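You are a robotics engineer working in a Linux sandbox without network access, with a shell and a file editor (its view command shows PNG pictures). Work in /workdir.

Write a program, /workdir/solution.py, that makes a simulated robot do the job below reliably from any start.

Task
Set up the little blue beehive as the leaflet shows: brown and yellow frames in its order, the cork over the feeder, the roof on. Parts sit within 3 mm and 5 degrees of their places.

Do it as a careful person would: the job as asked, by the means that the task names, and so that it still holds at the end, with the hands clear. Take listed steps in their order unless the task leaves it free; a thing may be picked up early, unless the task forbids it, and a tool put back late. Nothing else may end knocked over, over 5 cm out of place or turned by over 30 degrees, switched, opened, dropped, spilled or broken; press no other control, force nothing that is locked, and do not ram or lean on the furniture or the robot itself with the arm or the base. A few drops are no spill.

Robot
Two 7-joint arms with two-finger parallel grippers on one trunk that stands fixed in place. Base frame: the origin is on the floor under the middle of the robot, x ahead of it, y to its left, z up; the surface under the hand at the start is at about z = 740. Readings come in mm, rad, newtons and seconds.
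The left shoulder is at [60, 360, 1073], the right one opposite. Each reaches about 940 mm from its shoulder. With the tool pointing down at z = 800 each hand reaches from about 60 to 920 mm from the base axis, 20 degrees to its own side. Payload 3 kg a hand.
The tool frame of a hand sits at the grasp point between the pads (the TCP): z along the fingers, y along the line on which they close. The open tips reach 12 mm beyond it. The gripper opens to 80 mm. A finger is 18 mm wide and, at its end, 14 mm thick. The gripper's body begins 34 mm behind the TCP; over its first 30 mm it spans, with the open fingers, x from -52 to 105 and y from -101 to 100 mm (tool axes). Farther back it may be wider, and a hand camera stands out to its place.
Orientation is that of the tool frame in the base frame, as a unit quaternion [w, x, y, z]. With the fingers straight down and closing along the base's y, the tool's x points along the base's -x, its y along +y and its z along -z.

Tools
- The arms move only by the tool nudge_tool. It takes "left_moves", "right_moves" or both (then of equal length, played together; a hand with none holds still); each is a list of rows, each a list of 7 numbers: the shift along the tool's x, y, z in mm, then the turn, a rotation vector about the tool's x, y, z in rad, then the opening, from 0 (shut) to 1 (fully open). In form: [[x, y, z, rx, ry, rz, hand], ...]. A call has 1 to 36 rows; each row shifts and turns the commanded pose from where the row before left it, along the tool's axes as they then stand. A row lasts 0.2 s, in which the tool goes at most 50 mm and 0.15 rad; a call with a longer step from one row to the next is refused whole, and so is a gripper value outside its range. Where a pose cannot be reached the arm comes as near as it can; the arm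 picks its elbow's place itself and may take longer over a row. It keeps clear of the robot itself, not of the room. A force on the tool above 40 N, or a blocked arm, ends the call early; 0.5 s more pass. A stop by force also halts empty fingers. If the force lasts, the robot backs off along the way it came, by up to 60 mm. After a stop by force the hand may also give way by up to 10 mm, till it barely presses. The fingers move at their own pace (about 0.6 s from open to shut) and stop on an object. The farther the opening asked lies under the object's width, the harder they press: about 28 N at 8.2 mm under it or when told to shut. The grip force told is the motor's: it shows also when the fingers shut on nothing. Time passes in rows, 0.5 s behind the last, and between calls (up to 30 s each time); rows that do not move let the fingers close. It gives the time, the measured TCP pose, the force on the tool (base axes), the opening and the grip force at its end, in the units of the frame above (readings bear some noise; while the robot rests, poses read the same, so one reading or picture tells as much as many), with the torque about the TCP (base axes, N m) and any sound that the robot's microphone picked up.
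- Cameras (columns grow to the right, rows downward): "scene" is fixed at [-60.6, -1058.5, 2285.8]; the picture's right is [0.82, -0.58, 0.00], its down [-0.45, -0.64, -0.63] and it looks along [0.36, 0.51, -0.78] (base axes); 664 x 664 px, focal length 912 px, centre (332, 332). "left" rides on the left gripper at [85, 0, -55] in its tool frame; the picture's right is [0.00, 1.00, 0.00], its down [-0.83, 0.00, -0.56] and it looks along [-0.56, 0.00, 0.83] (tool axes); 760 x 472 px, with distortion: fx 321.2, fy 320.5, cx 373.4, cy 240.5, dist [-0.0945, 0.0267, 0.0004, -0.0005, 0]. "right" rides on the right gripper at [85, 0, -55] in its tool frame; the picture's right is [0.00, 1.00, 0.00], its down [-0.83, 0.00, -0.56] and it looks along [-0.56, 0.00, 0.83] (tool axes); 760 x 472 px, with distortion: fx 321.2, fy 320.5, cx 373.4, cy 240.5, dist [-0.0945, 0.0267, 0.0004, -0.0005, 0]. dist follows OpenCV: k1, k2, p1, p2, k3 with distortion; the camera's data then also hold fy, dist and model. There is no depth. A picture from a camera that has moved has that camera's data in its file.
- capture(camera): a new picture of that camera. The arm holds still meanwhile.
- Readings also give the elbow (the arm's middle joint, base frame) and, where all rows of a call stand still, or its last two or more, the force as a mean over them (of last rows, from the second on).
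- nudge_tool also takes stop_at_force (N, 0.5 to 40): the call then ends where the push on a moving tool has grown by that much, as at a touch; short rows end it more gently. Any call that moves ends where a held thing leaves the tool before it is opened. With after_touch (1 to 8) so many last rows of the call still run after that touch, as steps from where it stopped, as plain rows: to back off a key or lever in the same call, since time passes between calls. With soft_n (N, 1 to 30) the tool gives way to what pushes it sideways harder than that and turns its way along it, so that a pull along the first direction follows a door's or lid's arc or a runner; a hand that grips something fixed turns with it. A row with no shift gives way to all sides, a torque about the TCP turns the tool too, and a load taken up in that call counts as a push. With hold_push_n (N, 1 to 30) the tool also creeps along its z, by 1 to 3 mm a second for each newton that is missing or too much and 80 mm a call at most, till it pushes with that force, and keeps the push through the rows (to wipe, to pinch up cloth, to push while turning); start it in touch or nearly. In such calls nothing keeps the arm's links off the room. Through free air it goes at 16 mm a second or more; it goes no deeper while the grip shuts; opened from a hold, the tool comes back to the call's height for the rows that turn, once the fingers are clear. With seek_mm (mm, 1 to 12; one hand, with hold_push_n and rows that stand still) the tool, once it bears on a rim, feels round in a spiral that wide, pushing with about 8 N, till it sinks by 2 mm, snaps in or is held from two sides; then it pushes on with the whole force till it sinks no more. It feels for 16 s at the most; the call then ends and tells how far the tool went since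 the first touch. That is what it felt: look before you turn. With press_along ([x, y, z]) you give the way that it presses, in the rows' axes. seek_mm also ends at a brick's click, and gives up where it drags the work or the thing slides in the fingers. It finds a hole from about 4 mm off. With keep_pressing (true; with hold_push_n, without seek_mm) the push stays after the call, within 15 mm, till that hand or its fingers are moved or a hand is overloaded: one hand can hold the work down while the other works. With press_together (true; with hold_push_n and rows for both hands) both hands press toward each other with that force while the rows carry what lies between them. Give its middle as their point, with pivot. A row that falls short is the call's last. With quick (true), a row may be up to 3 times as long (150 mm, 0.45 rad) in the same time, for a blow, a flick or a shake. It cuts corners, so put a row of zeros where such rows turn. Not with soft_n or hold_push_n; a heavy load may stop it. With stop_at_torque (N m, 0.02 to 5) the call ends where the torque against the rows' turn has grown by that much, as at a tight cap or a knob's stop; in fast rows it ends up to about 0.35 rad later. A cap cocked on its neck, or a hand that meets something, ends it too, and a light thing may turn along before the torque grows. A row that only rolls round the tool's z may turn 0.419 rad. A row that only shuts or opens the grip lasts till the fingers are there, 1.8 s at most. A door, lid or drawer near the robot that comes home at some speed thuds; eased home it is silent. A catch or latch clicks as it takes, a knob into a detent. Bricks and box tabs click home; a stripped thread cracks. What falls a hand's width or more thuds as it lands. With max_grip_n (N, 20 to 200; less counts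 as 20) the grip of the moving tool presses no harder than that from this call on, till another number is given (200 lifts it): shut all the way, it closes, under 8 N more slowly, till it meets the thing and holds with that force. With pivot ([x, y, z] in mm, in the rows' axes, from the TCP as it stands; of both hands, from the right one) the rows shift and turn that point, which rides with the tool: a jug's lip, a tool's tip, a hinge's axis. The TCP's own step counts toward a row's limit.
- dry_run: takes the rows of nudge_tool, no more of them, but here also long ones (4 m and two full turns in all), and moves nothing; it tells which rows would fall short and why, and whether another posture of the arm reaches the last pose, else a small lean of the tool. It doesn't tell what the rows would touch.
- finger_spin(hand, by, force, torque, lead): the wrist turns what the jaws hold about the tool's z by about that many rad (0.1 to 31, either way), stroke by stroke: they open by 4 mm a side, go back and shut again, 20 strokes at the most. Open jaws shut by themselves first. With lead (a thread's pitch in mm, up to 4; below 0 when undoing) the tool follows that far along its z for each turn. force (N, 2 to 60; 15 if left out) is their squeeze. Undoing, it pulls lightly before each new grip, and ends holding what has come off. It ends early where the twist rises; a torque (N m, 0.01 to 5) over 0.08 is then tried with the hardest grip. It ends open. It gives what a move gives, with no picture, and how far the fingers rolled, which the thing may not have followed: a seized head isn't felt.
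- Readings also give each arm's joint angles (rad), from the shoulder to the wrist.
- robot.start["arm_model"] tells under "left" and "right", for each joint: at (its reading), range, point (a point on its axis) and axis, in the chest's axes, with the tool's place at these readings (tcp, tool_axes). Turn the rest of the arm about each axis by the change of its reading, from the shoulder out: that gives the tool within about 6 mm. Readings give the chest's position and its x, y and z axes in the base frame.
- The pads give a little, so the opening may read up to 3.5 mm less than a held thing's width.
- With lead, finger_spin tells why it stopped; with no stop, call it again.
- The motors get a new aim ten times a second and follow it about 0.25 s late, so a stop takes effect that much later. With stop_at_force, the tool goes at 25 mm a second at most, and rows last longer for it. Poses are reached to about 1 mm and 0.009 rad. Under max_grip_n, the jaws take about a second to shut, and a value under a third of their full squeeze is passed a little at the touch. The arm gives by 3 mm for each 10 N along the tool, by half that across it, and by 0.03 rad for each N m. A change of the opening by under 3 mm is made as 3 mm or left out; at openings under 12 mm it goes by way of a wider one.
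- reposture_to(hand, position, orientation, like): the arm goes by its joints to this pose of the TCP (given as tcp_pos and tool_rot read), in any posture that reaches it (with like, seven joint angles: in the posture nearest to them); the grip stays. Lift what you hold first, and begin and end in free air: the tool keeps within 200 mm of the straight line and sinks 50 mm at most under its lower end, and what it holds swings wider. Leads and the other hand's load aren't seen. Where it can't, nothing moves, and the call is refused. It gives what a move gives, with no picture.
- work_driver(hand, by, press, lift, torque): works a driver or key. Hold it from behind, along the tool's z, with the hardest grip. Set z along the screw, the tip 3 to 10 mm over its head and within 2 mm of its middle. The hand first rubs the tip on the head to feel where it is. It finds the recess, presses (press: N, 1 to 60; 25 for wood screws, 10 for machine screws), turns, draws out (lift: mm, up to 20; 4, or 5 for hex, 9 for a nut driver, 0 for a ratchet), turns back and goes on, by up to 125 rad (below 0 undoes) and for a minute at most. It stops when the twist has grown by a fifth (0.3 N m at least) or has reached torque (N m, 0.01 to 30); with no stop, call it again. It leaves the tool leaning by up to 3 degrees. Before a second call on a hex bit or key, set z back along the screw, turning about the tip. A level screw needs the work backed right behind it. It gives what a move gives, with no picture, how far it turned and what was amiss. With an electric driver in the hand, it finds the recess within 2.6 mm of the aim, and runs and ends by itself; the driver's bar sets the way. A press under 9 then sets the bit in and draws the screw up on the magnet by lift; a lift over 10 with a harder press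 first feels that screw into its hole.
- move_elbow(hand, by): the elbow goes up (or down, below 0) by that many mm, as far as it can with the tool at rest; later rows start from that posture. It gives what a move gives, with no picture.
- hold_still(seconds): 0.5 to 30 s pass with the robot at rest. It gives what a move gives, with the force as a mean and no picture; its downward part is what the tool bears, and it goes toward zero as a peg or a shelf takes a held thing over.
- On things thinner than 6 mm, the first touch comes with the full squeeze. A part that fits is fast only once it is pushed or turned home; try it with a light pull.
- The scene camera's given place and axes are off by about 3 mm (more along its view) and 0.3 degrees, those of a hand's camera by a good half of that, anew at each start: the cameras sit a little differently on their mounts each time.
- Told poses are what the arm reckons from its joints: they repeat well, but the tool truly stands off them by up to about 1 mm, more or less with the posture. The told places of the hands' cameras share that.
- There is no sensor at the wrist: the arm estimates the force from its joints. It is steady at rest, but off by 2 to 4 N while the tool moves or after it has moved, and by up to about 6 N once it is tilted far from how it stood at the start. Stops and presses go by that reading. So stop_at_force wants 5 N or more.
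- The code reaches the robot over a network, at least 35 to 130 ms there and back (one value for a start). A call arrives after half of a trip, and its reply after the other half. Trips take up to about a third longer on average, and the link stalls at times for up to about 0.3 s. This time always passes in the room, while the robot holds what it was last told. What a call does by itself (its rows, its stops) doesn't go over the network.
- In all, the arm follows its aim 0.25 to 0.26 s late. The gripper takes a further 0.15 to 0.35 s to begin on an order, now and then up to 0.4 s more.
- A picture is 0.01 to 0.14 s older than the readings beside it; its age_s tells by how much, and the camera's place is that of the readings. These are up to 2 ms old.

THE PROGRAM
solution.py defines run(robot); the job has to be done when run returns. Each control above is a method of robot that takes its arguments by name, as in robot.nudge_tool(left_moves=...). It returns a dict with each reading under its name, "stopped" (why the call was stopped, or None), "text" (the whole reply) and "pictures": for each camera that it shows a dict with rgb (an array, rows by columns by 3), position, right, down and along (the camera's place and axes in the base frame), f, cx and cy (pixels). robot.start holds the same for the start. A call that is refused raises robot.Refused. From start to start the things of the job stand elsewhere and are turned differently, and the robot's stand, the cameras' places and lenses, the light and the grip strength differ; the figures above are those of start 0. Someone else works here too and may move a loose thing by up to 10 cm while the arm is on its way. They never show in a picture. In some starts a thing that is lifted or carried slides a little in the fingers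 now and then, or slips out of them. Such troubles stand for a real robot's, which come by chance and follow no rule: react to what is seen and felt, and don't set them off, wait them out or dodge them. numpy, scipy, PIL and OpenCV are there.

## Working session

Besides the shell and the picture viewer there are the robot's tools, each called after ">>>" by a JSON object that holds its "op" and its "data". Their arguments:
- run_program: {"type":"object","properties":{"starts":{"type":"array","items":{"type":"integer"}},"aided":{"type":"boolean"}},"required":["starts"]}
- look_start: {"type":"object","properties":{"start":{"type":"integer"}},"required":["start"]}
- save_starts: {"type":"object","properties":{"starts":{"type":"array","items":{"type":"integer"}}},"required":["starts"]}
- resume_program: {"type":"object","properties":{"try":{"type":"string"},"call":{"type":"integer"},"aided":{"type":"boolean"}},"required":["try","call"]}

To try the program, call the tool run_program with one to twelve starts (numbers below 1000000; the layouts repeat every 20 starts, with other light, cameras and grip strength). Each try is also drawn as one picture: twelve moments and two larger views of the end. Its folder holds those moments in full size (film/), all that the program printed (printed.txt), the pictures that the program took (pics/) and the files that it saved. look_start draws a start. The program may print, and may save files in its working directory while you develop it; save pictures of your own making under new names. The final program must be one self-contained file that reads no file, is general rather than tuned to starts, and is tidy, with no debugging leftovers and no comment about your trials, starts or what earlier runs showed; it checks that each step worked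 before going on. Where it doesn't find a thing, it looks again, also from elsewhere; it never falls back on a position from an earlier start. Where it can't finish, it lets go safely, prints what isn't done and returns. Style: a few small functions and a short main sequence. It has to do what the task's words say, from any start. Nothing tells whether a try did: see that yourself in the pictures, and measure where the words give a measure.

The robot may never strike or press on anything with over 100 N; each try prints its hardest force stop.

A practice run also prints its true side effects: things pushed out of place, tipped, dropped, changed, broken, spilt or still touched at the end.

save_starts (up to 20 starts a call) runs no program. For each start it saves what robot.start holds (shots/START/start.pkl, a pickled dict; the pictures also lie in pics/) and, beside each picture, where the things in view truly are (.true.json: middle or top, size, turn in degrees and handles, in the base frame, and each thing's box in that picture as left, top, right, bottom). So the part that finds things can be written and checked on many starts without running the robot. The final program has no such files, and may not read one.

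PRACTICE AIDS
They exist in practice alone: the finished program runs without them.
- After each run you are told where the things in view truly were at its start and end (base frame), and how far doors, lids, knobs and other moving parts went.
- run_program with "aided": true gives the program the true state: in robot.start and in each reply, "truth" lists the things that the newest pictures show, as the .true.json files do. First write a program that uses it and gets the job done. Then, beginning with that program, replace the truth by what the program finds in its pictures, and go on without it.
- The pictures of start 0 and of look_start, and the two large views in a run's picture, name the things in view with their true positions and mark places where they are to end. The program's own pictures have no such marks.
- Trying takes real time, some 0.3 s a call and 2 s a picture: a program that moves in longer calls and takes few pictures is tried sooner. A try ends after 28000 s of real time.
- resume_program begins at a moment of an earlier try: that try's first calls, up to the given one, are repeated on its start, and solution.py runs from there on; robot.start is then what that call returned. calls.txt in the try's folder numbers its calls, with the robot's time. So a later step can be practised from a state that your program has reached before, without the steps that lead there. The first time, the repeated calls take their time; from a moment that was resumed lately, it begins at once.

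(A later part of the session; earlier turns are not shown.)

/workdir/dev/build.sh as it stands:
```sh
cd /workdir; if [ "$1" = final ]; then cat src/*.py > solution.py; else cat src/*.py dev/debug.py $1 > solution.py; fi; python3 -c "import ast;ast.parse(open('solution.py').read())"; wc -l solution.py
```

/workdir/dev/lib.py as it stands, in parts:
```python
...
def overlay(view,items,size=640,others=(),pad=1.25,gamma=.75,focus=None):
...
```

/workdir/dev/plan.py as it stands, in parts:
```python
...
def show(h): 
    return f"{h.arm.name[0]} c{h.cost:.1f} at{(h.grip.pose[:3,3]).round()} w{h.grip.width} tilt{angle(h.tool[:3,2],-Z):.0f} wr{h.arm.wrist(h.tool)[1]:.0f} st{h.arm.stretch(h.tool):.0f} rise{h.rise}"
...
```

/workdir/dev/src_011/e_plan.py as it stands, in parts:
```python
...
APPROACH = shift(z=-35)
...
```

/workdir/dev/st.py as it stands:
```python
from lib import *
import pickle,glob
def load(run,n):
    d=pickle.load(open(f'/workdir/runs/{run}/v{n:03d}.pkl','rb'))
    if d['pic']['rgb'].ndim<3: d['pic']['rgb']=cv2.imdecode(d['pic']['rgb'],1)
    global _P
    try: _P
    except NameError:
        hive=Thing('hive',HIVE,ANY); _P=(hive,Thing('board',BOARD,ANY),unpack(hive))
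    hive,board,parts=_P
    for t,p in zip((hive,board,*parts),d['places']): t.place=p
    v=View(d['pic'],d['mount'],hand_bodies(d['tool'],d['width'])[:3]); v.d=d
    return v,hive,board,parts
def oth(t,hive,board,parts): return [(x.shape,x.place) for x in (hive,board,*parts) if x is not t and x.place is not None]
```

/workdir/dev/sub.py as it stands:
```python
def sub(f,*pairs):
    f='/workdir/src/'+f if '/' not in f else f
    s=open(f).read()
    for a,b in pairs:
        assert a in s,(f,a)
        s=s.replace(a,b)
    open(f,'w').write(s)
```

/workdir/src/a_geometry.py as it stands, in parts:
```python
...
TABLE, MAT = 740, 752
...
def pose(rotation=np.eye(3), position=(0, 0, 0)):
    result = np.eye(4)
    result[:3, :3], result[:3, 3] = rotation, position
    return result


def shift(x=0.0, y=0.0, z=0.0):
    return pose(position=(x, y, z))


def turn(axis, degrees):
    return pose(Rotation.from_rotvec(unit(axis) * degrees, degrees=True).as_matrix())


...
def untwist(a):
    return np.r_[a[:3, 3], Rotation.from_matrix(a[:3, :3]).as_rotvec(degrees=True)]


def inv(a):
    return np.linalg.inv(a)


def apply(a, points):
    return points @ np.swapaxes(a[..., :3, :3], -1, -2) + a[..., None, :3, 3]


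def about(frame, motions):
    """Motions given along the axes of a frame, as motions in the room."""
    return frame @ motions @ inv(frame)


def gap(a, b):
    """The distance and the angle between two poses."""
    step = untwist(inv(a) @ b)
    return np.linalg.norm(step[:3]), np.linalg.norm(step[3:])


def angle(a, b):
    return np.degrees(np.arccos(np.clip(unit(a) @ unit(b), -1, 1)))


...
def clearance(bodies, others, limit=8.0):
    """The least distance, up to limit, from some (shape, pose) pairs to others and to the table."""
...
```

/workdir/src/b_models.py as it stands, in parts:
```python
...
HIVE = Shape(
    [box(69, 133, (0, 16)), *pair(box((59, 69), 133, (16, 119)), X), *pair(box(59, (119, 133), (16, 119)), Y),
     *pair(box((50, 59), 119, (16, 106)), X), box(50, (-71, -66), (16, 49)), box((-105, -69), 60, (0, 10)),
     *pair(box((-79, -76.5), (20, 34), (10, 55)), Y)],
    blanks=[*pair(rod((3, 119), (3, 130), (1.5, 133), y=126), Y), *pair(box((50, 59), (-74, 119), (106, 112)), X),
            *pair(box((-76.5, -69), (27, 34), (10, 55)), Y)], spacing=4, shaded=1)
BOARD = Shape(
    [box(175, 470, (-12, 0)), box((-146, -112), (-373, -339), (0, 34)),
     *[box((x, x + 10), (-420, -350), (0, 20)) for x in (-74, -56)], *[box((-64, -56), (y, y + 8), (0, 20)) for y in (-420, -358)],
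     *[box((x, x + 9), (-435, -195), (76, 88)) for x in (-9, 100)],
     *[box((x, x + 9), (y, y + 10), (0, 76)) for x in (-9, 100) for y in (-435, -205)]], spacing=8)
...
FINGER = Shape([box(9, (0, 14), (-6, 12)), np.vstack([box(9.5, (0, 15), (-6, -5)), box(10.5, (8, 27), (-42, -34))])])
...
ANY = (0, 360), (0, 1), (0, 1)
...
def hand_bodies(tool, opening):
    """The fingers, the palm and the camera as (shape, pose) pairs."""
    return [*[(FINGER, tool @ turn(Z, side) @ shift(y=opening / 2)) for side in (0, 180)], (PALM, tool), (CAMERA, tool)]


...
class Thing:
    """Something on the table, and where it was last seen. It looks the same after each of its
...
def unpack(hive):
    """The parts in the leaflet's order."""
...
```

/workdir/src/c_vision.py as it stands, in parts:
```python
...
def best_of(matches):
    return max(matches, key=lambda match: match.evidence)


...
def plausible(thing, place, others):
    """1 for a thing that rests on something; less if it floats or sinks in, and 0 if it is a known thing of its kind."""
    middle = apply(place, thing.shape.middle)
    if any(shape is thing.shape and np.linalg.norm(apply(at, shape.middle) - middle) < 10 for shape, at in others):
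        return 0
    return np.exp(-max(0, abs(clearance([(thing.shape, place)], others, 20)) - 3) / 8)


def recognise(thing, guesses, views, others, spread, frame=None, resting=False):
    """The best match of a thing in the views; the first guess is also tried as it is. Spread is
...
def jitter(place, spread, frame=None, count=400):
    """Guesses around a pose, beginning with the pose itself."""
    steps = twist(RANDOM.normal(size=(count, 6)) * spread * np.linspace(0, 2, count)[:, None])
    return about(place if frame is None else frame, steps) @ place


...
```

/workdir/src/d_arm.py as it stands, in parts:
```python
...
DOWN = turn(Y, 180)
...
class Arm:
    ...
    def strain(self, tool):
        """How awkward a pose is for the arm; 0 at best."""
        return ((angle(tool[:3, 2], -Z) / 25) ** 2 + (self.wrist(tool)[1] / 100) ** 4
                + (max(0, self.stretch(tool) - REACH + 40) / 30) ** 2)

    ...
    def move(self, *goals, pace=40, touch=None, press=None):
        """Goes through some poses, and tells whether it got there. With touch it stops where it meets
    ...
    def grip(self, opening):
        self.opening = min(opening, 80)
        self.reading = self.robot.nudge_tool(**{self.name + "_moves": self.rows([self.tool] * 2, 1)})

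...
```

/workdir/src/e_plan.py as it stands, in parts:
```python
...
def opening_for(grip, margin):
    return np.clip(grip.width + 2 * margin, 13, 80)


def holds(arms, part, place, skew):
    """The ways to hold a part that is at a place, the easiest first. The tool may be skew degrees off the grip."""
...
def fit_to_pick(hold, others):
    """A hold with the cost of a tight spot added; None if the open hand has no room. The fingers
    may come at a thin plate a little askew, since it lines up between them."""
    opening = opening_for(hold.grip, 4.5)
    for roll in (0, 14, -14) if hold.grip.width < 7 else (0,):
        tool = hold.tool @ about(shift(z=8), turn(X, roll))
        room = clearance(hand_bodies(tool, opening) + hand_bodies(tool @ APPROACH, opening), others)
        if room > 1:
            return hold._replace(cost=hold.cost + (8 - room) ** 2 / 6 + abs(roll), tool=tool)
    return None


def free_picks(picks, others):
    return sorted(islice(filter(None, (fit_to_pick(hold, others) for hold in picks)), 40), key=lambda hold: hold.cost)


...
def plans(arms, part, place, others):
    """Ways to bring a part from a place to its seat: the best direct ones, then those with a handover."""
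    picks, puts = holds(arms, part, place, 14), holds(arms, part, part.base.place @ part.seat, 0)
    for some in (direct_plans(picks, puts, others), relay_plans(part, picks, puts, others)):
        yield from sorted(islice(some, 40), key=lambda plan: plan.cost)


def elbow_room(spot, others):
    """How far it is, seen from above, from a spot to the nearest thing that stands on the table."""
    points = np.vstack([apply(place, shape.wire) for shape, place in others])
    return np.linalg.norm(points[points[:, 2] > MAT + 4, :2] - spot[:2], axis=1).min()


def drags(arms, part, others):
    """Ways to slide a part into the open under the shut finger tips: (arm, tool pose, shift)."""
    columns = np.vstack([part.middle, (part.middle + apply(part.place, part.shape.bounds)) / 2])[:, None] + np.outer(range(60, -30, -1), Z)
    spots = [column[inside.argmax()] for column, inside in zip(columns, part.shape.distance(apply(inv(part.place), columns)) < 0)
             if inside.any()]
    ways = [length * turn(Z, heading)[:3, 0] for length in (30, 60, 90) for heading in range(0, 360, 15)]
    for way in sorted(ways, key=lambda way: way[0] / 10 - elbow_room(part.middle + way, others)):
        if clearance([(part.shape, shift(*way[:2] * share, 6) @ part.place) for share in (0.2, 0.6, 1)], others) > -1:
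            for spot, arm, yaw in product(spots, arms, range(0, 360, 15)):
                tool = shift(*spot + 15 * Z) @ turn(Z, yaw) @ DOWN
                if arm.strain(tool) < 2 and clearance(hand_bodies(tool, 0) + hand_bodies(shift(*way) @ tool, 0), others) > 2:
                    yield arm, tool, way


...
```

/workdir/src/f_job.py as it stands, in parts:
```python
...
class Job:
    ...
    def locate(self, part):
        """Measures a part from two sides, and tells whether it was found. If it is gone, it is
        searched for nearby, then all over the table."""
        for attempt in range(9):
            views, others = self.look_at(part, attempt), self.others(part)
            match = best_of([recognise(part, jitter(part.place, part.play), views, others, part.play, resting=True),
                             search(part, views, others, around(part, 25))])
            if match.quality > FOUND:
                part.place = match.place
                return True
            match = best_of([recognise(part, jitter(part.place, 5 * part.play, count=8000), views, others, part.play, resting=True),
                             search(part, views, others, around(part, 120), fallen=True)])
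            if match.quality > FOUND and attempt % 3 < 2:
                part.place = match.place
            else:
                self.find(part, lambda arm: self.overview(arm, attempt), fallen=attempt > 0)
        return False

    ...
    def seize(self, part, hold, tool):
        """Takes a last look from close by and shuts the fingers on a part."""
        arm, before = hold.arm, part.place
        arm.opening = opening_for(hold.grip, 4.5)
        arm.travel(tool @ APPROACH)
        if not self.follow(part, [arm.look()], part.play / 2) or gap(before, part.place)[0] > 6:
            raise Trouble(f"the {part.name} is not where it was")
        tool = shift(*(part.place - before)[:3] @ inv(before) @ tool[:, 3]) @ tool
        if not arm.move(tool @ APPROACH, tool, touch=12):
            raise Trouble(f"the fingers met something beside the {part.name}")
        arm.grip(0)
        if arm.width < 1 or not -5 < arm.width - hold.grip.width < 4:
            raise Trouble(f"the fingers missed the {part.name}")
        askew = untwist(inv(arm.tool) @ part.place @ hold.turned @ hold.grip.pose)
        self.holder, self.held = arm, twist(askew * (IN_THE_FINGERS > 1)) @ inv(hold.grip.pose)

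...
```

View /tmp/t.jpg

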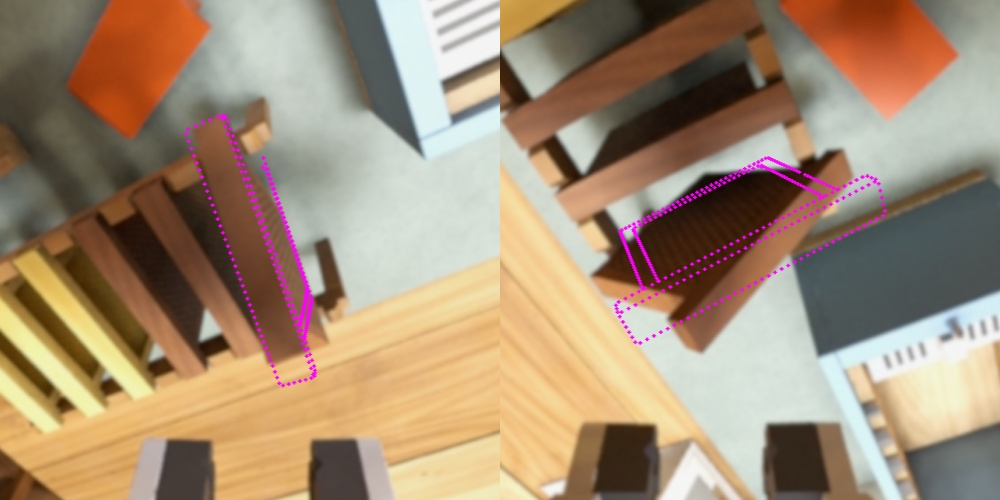

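```bash
cd /workdir/dev && cat > t6.py <<'EOF'
from st import *
import time
vs=[load('011_start15',n)[0] for n in (39,40)]; v,hive,board,parts=load('011_start15',40)
p=parts[2]; src=pickle.load(open('/workdir/runs/011_start15/places.pkl','rb'))[4]; o=oth(p,hive,board,parts)
st=shift(*(np.array([796,-104,853.])-apply(src,p.shape.middle)[0]))@src
ms=[]
for a in (-50,-35,35,50):
  s2=st@about(shift(*p.shape.middle),turn(Y,a))
  m=recognise(p,jitter(s2,p.play*(1,1,1,2,2,2),count=3000),vs,o,p.play); ms.append(m); print(a,apply(m.place,p.shape.middle),untwist(inv(st)@m.place),m.quality,m.shown,plausible(p,m.place,o),clearance([(p.shape,m.place)],o,20))
m=best_of(ms)
print(untwist(inv(st)@p.place))
for k in (3,5,8):
 for i in range(3):
  t0=time.time()
  g=jitter(p.place@shift(*p.shape.middle),np.array([4,4,4,k,k,k])*3,count=20000)@shift(*-p.shape.middle)
  r=recognise(p,g,vs,o,p.play,resting=True); print(k,np.round(gap(r.place,m.place)),round(r.quality,2),round(time.time()-t0))
cv2.imwrite('/tmp/t.jpg',np.hstack([overlay(v,[(p.shape,m.place)],400,o,pad=1.8) for v in vs]))
EOF
export OMP_NUM_THREADS=1; python3 t6.py; sed -n 24,58p ../runs/011_start15/log.txt | sed -E 's/ +/ /g' | cut -c1-130 | grep -v "^$" | head -34
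```

```text
-50 [[ 795.9  -103.53  852.2 ]] [ 32.99   0.07  13.46  -0.54 -46.65  -0.03] 0.4778694001651379 1027.7947982565825 1.0 -0.29306786995808665
-35 [[ 795.95 -103.55  852.2 ]] [ 33.07   0.01  13.5   -0.59 -46.72  -0.03] 0.47732101503960506 1026.8924769800176 1.0 -0.2882340567790962
35 [[ 794.78 -102.5   852.33]] [-32.6    0.7   11.88  -1.5   43.59  -1.01] 0.27421430579516326 1051.318282369027 1.0 -0.3964007376388352
50 [[ 794.66 -102.69  852.8 ]] [-33.11   0.64  12.73  -1.28  44.29  -0.86] 0.27488901989546993 1051.0127905826125 1.0 0.15848728324453987
[-2.72 -6.84  8.14 -1.75 -0.78 -6.68]
3 [41. 15.] 0.19 4
3 [74. 49.] 0.24 4
3 [68. 49.] 0.28 4
5 [0. 0.] 0.48 5
5 [59. 50.] 0.2 4
5 [0. 0.] 0.48 4
8 [0. 0.] 0.48 4
8 [0. 0.] 0.48 4
8 [0. 0.] 0.48 4
 421s #72 at0 [ 0.3 0.1 0.3 -0.2 0.2 -0.5] top [0.4 0.2] high 0.5 F [0.4, 0.1, 0.9]
 430s #78 v26 follow feeder q0.02/2 moved [0. 0. 0.] err [-0.2 0.5 0.2]
 431s #78 v26 SITS feeder lid True q0.59/1486 [703.5 17.3 850.8] tilt 0 err [-0.5 0.3 1.8] [-0.2 0.8 -0.4 -0.1 0.1 -0.2]
 447s #82 v28 LOCATE brown frame q0.46/879 [ 795.3 -103.8 803. ] tilt 1 err [0.3 1.2 0. ] 
 453s #84 PLAN r c2.1 at[-4. 0. 99.] w16 tilt28 wr-64 st607 rise0 > r c2.9 at[-4. 0. 99.] w16 tilt28 wr-85 st688 rise0 
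 457s #87 v29 follow brown frame q0.46/201 moved [0.2 0.2 0.1] err [0.5 1.5 0.1]
 459s #89 SEIZED width 15.5 q3 [0.255, 0.808, 0.079]
 465s #92 v30 follow brown frame q0.42/246 moved [-6.8 -4.7 -2.3] err [-6. -4.6 -2.8]
 469s #94 STOP stopped in row 2 (right hand): touch 8
 471s #95 v31 follow brown frame FALSE q0.19/246 moved [0. 0. 0.] err [-7.3 -5.1 -3.5]
 471s #95 at18 [ 1.7 1.5 62.5 0.3 -0.3 -0.4] top [1.2 1. ] high 62.8 F [0.7, 1.0, 1.9]
 476s #98 STOP stopped in row 2 (right hand): touch 8
 479s #99 v32 follow brown frame FALSE q0.04/244 moved [0. 0. 0.] err [-9.1 -4.2 -3.7]
 479s #99 at18 [-1.8 -3.6 58.2 -0.7 0.2 0. ] top [-1.4 -2.6] high 58.5 F [1.4, 1.5, -1.0]
 484s #102 STOP stopped in row 2 (right hand): touch 8
 487s #103 v33 follow brown frame FALSE q0.06/245 moved [0. 0. 0.] err [-8.9 -4.1 -4. ]
 487s #103 at18 [-0.4 2.3 61.9 0.4 0.1 -0. ] top [-0.3 1.6] high 62.0 F [1.4, 2.6, -0.5]
 491s #106 STOP stopped in row 2 (right hand): touch 8
 494s #107 v34 follow brown frame FALSE q0.06/245 moved [0. 0. 0.] err [-8.3 -3.7 -3.6]
 494s #107 at18 [ 0.1 -1.6 60.3 0.1 0.3 -0. ] top [ 0.6 -1.7] high 60.6 F [1.3, 0.8, -0.6]
 499s #110 STOP stopped in row 2 (right hand): touch 8
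 503s #111 v35 follow brown frame FALSE q0.05/246 moved [0. 0. 0.] err [-7.8 -3.9 -3.8]
 503s #111 at18 [ 2. 0.1 65.1 -0.3 -0.2 -0. ] top [1.7 0.5] high 65.3 F [1.4, 0.2, 1.2]
 508s #114 STOP stopped in row 2 (right hand): touch 8
 511s #115 v36 follow brown frame FALSE q0.03/245 moved [0. 0. 0.] err [-7.9 -3.2 -4.2]
 511s #115 at18 [-0.3 -0.1 59.7 -0.1 -0.5 -0.3] top [-1. -0.] high 60.1 F [0.5, -1.0, 0.0]
 516s #118 STOP stopped in row 2 (right hand): touch 8
 519s #119 v37 follow brown frame q0.38/271 moved [ 2.9 -1.1 -1. ] err [-6.7 -5. -5.5]
 519s #119 at18 [ 2.5 -0.5 59.4 -1. -2.2 0.6] top [-1. 1.] high 61.7 F [0.7, -0.5, 0.3]
 524s #122 STOP stopped in row 2 (right hand): touch 8
 526s #123 v38 follow brown frame q0.39/268 moved [ 1.5 -0. 0.9] err [-5.4 -4.6 -4.4]
 526s #123 at18 [ 4.3 0.5 61.5 -0. -1.6 0.2] top [1.7 0.5] high 63.2 F [0.0, 0.3, 0.0]
 528s #124 TROUBLE in put the brown frame does not go in
 530s #125 UNWIND right [0.288, 0.684, 0.058, 1.616, -0.482, 0.398, 0.731] [ 788.8 -102.3 923.7]
```

```bash
cd /workdir/dev && python3 - <<'EOF'
from sub import sub
sub('f_job.py',
("""            match = best_of([recognise(part, jitter(part.place, 5 * part.play, count=8000), views, others, part.play, resting=True),
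""","""            tumbled = jitter(part.place, np.repeat([12, 24], 3), shift(*part.middle), 20000)
            match = best_of([recognise(part, tumbled, views, others, part.play, resting=True),
"""))
EOF
cat > t7.py <<'EOF'
from plan import *
robot=NS(start=pickle.load(open('/workdir/shots/0/start.pkl','rb'))); arms=[Arm(robot,n) for n in ('left','right')]
for f in sys.argv[1:]:
    hive=Thing('hive',HIVE,ANY); parts=unpack(hive); board=Thing('board',BOARD,ANY); all_=[hive,board]+parts
    st=f'/workdir/runs/{f}/state8.pkl'
    pl=pickle.load(open(f'/workdir/runs/{f}/places.pkl','rb'))
    for t,p in zip(all_,pl): t.place=p
    board.place=hive.place@shift(41)
    for t in parts[:8]: t.place=t.base.place@t.seat
    t=parts[8]; o=[(k.shape,k.place) for k in all_ if k is not t]; t0=time.time()
    p=next(plans(arms,t,t.place,o),None)
    print(f,t.middle,round(angle(t.place[:3,2],Z)),*([show(p.pick),'>',show(p.put),'RELAY' if p.relay else ''] if p else ['NONE']),round(time.time()-t0))
    if not p:
        fp=free_picks(holds(arms,t,t.place,14),o); print('   free',[show(h) for h in fp[:2]])
        sh=next(drags(arms,t,o),None); print('   drag',sh and (sh[0].name,sh[1][:3,3],sh[2]),round(time.time()-t0))
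        if sh: print('   then',bool(next(plans(arms,t,shift(*sh[2])@t.place,o),None)))
EOF
export OMP_NUM_THREADS=1; (python3 t7.py 011_start0 011_start14 007_start10 007_start16 011_start7 > /tmp/t7.txt 2>&1 &); python3 t7.py 011_start15 011_start6 011_start3 007_start9; sleep 20; cat /tmp/t7.txt
```

```text
011_start15 [ 679.84 -136.56  756.55] 74 NONE 2
   free []
   drag ('right', array([ 679.84, -136.56,  782.55]), array([-86.93,  23.29,   0.  ])) 5
   then True
011_start6 [ 696.23 -342.88  761.74] 89 NONE 2
   free []
   drag ('right', array([ 680.65, -363.96,  770.1 ]), array([-63.64,  63.64,   0.  ])) 3
   then False
011_start3 [ 470.57 -306.84  744.84] 75 l c1.8 at[ 8.  0. 70.] w50 tilt15 wr-20 st693 rise0 > r c0.4 at[-18.   0.  85.] w25 tilt0 wr-81 st555 rise0 RELAY 3
007_start9 [ 515.84 -207.87  751.64] 64 r c1.7 at[ 8.  0. 57.] w50 tilt11 wr-63 st380 rise0 > l c0.3 at[-18.   0.  85.] w25 tilt0 wr76 st518 rise0 RELAY 3
011_start0 [ 681.76 -441.77  774.2 ] 55 NONE 3
   free ['r c7.9 at[ 6.  1. 86.] w50 tilt23 wr76 st494 rise0', 'r c8.7 at[ 6.  1. 86.] w50 tilt23 wr-104 st494 rise0']
   drag ('right', array([ 681.76, -441.77,  802.2 ]), array([-23.29,  86.93,   0.  ])) 4
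   then True
011_start14 [ 629.21 -426.77  756.94] 91 r c16.0 at[  0. -25.  40.] w6 tilt20 wr-62 st529 rise0 > l c0.3 at[-18.   0.  85.] w25 tilt0 wr73 st560 rise0 RELAY 2
007_start10 [ 613.22 -183.2   752.24] 64 l c2.3 at[ 8.  0. 57.] w50 tilt11 wr65 st664 rise0 > r c0.3 at[-18.   0.  85.] w25 tilt0 wr-73 st611 rise0 RELAY 4
007_start16 [ 516.71 -436.47  748.27] 85 r c1.5 at[ 8.  0. 70.] w50 tilt6 wr13 st395 rise0 > l c0.4 at[-18.   0.  85.] w25 tilt0 wr80 st545 rise0 RELAY 3
011_start7 [ 623.3  -276.    797.19] 3 r c0.1 at[-18.   0.  85.] w25 tilt3 wr-54 st482 rise0 > r c0.6 at[-18.   0.  85.] w25 tilt0 wr-88 st617 rise0  2
```

```bash
cd /workdir/dev && python3 - <<'EOF'
from sub import sub
sub('e_plan.py',
('''    """How far it is, seen from above, from a spot to the nearest thing that stands on the table."""
    points = np.vstack([apply(place, shape.wire) for shape, place in others])
    return np.linalg.norm(points[points[:, 2] > MAT + 4, :2] - spot[:2], axis=1).min()
''','''    """How far it is from a spot to the nearest thing that stands on the table; tall ones count as nearer."""
    points = np.vstack([apply(place, shape.wire) for shape, place in others])
    points = points[points[:, 2] > MAT + 4]
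    return (np.linalg.norm(points[:, :2] - spot[:2], axis=1) - 0.6 * (points[:, 2] - MAT)).min()
'''),
('''    for way in sorted(ways, key=lambda way: way[0] / 10 - elbow_room(part.middle + way, others)):
        if clearance([(part.shape, shift(*way[:2] * share, 6) @ part.place) for share in (0.2, 0.6, 1)], others) > -1:
            for spot, arm, yaw in product(spots, arms, range(0, 360, 15)):
                tool = shift(*spot + 15 * Z) @ turn(Z, yaw) @ DOWN
                if arm.strain(tool) < 2 and clearance(hand_bodies(tool, 0) + hand_bodies(shift(*way) @ tool, 0), others) > 2:
                    yield arm, tool, way
''','''    ways = [way for way in sorted(ways, key=lambda way: way[0] / 10 - elbow_room(part.middle + way, others))
            if clearance([(part.shape, shift(*way[:2] * share, 6) @ part.place) for share in (0.2, 0.6, 1)], others) > -1]
    ways[:8] = sorted(ways[:8], key=lambda way: not any(plans(arms, part, shift(*way) @ part.place, others)))
    for way, spot, arm, yaw in product(ways, spots, arms, range(0, 360, 15)):
        tool = shift(*spot + 15 * Z) @ turn(Z, yaw) @ DOWN
        if arm.strain(tool) < 2 and clearance(hand_bodies(tool, 0) + hand_bodies(shift(*way) @ tool, 0), others) > 2:
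            yield arm, tool, way
'''))
EOF
export OMP_NUM_THREADS=1; (python3 t7.py 011_start0  > /tmp/t7.txt 2>&1 &); python3 t7.py 011_start15 011_start6; cat /tmp/t7.txt; sh build.sh
```

```text
011_start15 [ 679.84 -136.56  756.55] 74 NONE 4
   free []
   drag ('right', array([ 679.84, -136.56,  782.55]), array([-57.96, -15.53,   0.  ])) 31
   then True
011_start6 [ 696.23 -342.88  761.74] 89 NONE 1
   free []
   drag ('right', array([ 680.65, -363.96,  770.1 ]), array([-77.94,  45.  ,   0.  ])) 23
   then False
011_start0 [ 681.76 -441.77  774.2 ] 55 NONE 3
   free ['r c7.9 at[ 6.  1. 86.] w50 tilt23 wr76 st494 rise0', 'r c8.7 at[ 6.  1. 86.] w50 tilt23 wr-104 st494 rise0']
   drag ('right', array([ 681.76, -441.77,  802.2 ]), array([-45.  ,  77.94,   0.  ])) 30
   then True
1281 solution.py
```

```bash
cd /workdir/dev && sed -n 101,116p ../runs/011_start6/log.txt | sed -E 's/ +/ /g' | cut -c1-150 | grep -v dry; cat > t8.py <<'EOF'
from plan import *
robot=NS(start=pickle.load(open('/workdir/shots/0/start.pkl','rb'))); arms=[Arm(robot,n) for n in ('left','right')]
f='011_start6'
hive=Thing('hive',HIVE,ANY); parts=unpack(hive); board=Thing('board',BOARD,ANY); all_=[hive,board]+parts
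pl=pickle.load(open(f'/workdir/runs/{f}/places.pkl','rb'))
for t,p in zip(all_,pl): t.place=p
board.place=hive.place@shift(41)
for t in parts[:8]: t.place=t.base.place@t.seat
t=parts[8]; o=[(k.shape,k.place) for k in all_ if k is not t]
print(t.place, hive.middle,[ (p.name,p.middle) for p in parts[10:12]])
for w in ((-43,25),(-78,45),(-60,0),(-150,60),(-220,100)):
    pl=shift(*w)@t.place
    p=next(plans(arms,t,pl,o),None); fp=free_picks(holds(arms,t,pl,14),o)
    print(w,round(elbow_room(t.middle+np.r_[w,0],o)),*([show(p.pick),'>',show(p.put),'RELAY' if p.relay else ''] if p else ['NONE']),[show(h) for h in fp[:2]])
EOF
python3 t8.py
```

```text
 830s #262 v83 SITS yellow frame True q0.49/646 [707.6 -94.2 823.1] tilt 1 err [ 1.6 -0.2 0.1] [ 1.6 0.6 0.2 0.9 -0.3 -0.3]
 853s #266 v85 LOCATE entrance gate q0.55/1008 [ 696.1 -343.4 762.8] tilt 91 err [ 1.1 -0.4 -0.2] 
 856s #266 NO PLAN
 869s #270 STOP stopped in row 1 (right hand): touch 6
 872s #272 DRAGGED [ 652.8 -318.4 762.8]
 890s #276 v87 LOCATE entrance gate q0.55/1019 [ 654.2 -318.4 762.9] tilt 90 err [ 1.2 -0.4 -0.1] 
 899s #280 PLAN r c10.5 at[-11. 0. 35.] w50 tilt0 wr-22 st518 rise0 > l c1.0 at[-17. 0. 85.] w25 tilt0 wr-100 st613 rise0 RELAY
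 903s #283 v88 follow entrance gate q0.51/373 moved [1.1 0.4 0.4] err [2.3 0. 0.3]
 906s #285 SEIZED width 49.1 q3 [0.051, 0.634, 0.012]
 912s #288 v89 follow entrance gate q0.32/292 moved [ 0. -0.2 0.4] err [-0. 1. 1.8]
 917s #290 v90 follow entrance gate q0.49/285 moved [ 0.1 -1.6 -0.6] err [ 0.1 -0.6 1.2]
 919s #292 SEIZED width 25.8 q3 [0.093, 0.002, 0.431]
 932s #299 v91 follow entrance gate q0.44/218 moved [ 0.7 -0.9 -0.6] err [-0.3 -1.1 0.3]
 932s #299 v91 follow hive q0.74/306 moved [-1.1 -1.1 0.1] err [ 0.3 -1.2 0.8]
 936s #302 v92 follow entrance gate q0.42/183 moved [-0. -0. -0.1] err [-0.1 -1. 0.6]
 936s #302 at52 [ 0.1 -0.2 -0.7 -0.2 0.2 -0.1] top [0.4 0.1] high -0.6 F [0.4, 0.8, -0.3]
[[   0.04   -0.43    0.9   655.04]
 [  -0.02    0.9     0.43 -362.85]
 [  -1.     -0.03    0.03  752.14]
 [   0.      0.      0.      1.  ]] [687.69 -40.58 818.52] [('cork', array([ 600.5 , -440.4 ,  762.68])), ('queen cell plug', array([ 526.98, -386.32,  761.85]))]
(-43, 25) 31 NONE ['r c2.7 at[-20.   0.  79.] w25 tilt17 wr-24 st499 rise0', 'r c10.4 at[-19.   0.  78.] w25 tilt31 wr156 st474 rise0']
(-78, 45) 54 NONE ['r c1.3 at[-20.   0.  80.] w25 tilt2 wr-27 st517 rise0', 'r c1.7 at[-20.   0.  79.] w25 tilt17 wr-27 st467 rise0']
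(-60, 0) 16 NONE ['r c1.2 at[-20.   0.  80.] w25 tilt2 wr-23 st530 rise0', 'r c1.7 at[-20.   0.  79.] w25 tilt17 wr-22 st481 rise0']
(-150, 60) 70 r c0.8 at[-8.  0. 25.] w50 tilt2 wr-28 st401 rise0 > l c1.0 at[-18.   0.  85.] w25 tilt0 wr-99 st613 rise0 RELAY ['r c0.6 at[-20.   0.  80.] w25 tilt2 wr-30 st451 rise0', 'r c0.8 at[-8.  0. 25.] w50 tilt2 wr-28 st401 rise0']
(-220, 100) 103 r c0.6 at[-8.  0. 55.] w50 tilt2 wr-35 st373 rise0 > l c1.0 at[-18.   0.  85.] w25 tilt0 wr-99 st613 rise0 RELAY ['r c0.6 at[-8.  0. 70.] w50 tilt2 wr-36 st387 rise0', 'r c0.6 at[-20.   0.  80.] w25 tilt2 wr-36 st396 rise0']
```

```bash
cd /workdir/dev && python3 - <<'EOF'
from sub import sub
sub('e_plan.py',
('''    """A hold with the cost of a tight spot added; None if the open hand has no room. The fingers
    may come at a thin plate a little askew, since it lines up between them."""
    opening = opening_for(hold.grip, 4.5)
    for roll in (0, 14, -14) if hold.grip.width < 7 else (0,):
        tool = hold.tool @ about(shift(z=8), turn(X, roll))
''','''    """A hold with the cost of a tight spot added; None if the open hand has no room. The fingers
    may stop a little short, or come at a thin plate askew, since it lines up between them."""
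    opening = opening_for(hold.grip, 4.5)
    for roll, short in product((0, 14, -14) if hold.grip.width < 7 else (0,), (0, 1.2)):
        tool = hold.tool @ about(shift(z=8), turn(X, roll)) @ shift(z=-short)
'''),("** 2 / 6 + abs(roll)","** 2 / 6 + abs(roll) + 3 * short"))
sub('f_job.py',
("""        if not arm.move(tool @ APPROACH, tool, touch=12):
""","""        arm.move(tool @ APPROACH, tool, touch=12)
        if gap(arm.tool, tool)[0] > 3:
"""))
EOF
python3 t8.py | tail -5 | cut -c1-130; sh build.sh
```

```text
(-43, 25) 31 NONE ['r c2.7 at[-20.   0.  79.] w25 tilt17 wr-24 st499 rise0', 'r c10.4 at[-19.   0.  78.] w25 tilt31 wr156 st474 ri
(-78, 45) 54 NONE ['r c1.3 at[-20.   0.  80.] w25 tilt2 wr-27 st517 rise0', 'r c1.7 at[-20.   0.  79.] w25 tilt17 wr-27 st467 rise
(-60, 0) 16 NONE ['r c1.2 at[-20.   0.  80.] w25 tilt2 wr-23 st530 rise0', 'r c1.7 at[-20.   0.  79.] w25 tilt17 wr-22 st481 rise0
(-150, 60) 70 r c0.8 at[-8.  0. 25.] w50 tilt2 wr-28 st401 rise0 > l c1.0 at[-18.   0.  85.] w25 tilt0 wr-99 st613 rise0 RELAY ['r
(-220, 100) 103 r c0.6 at[-8.  0. 55.] w50 tilt2 wr-35 st373 rise0 > l c1.0 at[-18.   0.  85.] w25 tilt0 wr-99 st613 rise0 RELAY [
1282 solution.py
```

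```bash
cd /workdir/dev && cat >> t8.py <<'EOF'
pl=shift(-78,45)@t.place
print(apply(pl,t.shape.corners)[:,2].min(), board.place[2,3])
for h in holds(arms,t,pl,14):
    if h.grip.width==50 and h.arm.name=='right' and h.grip.pose[0,3]<-9 and angle(h.tool[:3,2],-Z)<10:
        b=hand_bodies(h.tool,59); print(show(h),[round(clearance([x],o),1) for x in b], apply(b[0][1],FINGER.corners)[:,2].min())
EOF
python3 t8.py | tail -7 | cut -c1-160
```

```text
(-150, 60) 70 r c0.8 at[-8.  0. 25.] w50 tilt2 wr-28 st401 rise0 > l c1.0 at[-18.   0.  85.] w25 tilt0 wr-99 st613 rise0 RELAY ['r c0.6 at[-20.   0.  80.] w25 t
(-220, 100) 103 r c0.6 at[-8.  0. 55.] w50 tilt2 wr-35 st373 rise0 > l c1.0 at[-18.   0.  85.] w25 tilt0 wr-99 st613 rise0 RELAY ['r c0.6 at[-8.  0. 70.] w50 ti
748.7101054058924 752.0236142902876
r c3.6 at[-11.   0.  12.] w50 tilt2 wr-25 st455 rise0 [np.float64(-2.0), np.float64(0.0), 8.0, 8.0] 749.5671495992179
r c3.6 at[-11.   0.  35.] w50 tilt2 wr-25 st476 rise0 [np.float64(-1.8), np.float64(0.6), 8.0, 8.0] 750.1440559701182
r c9.3 at[-11.   0.  35.] w50 tilt2 wr155 st476 rise0 [np.float64(0.6), np.float64(-1.8), 8.0, 8.0] 752.578645216249
r c9.4 at[-11.   0.  12.] w50 tilt2 wr155 st455 rise0 [np.float64(0.0), np.float64(-2.0), 8.0, 8.0] 752.0017388453489
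```

```bash
cd /workdir/dev && python3 - <<'EOF'
from sub import sub
sub('e_plan.py',("(0, 1.2)):","(0, 1.2, 2.4)):"))
EOF
python3 t8.py | sed -n 6,8p | cut -c1-130; sh build.sh
```

```text
(-78, 45) 54 NONE ['r c1.3 at[-20.   0.  80.] w25 tilt2 wr-27 st517 rise0', 'r c1.7 at[-20.   0.  79.] w25 tilt17 wr-27 st467 rise
(-60, 0) 16 NONE ['r c1.2 at[-20.   0.  80.] w25 tilt2 wr-23 st530 rise0', 'r c1.7 at[-20.   0.  79.] w25 tilt17 wr-22 st481 rise0
(-150, 60) 70 r c0.8 at[-8.  0. 25.] w50 tilt2 wr-28 st401 rise0 > l c1.0 at[-18.   0.  85.] w25 tilt0 wr-99 st613 rise0 RELAY ['r
1282 solution.py
```

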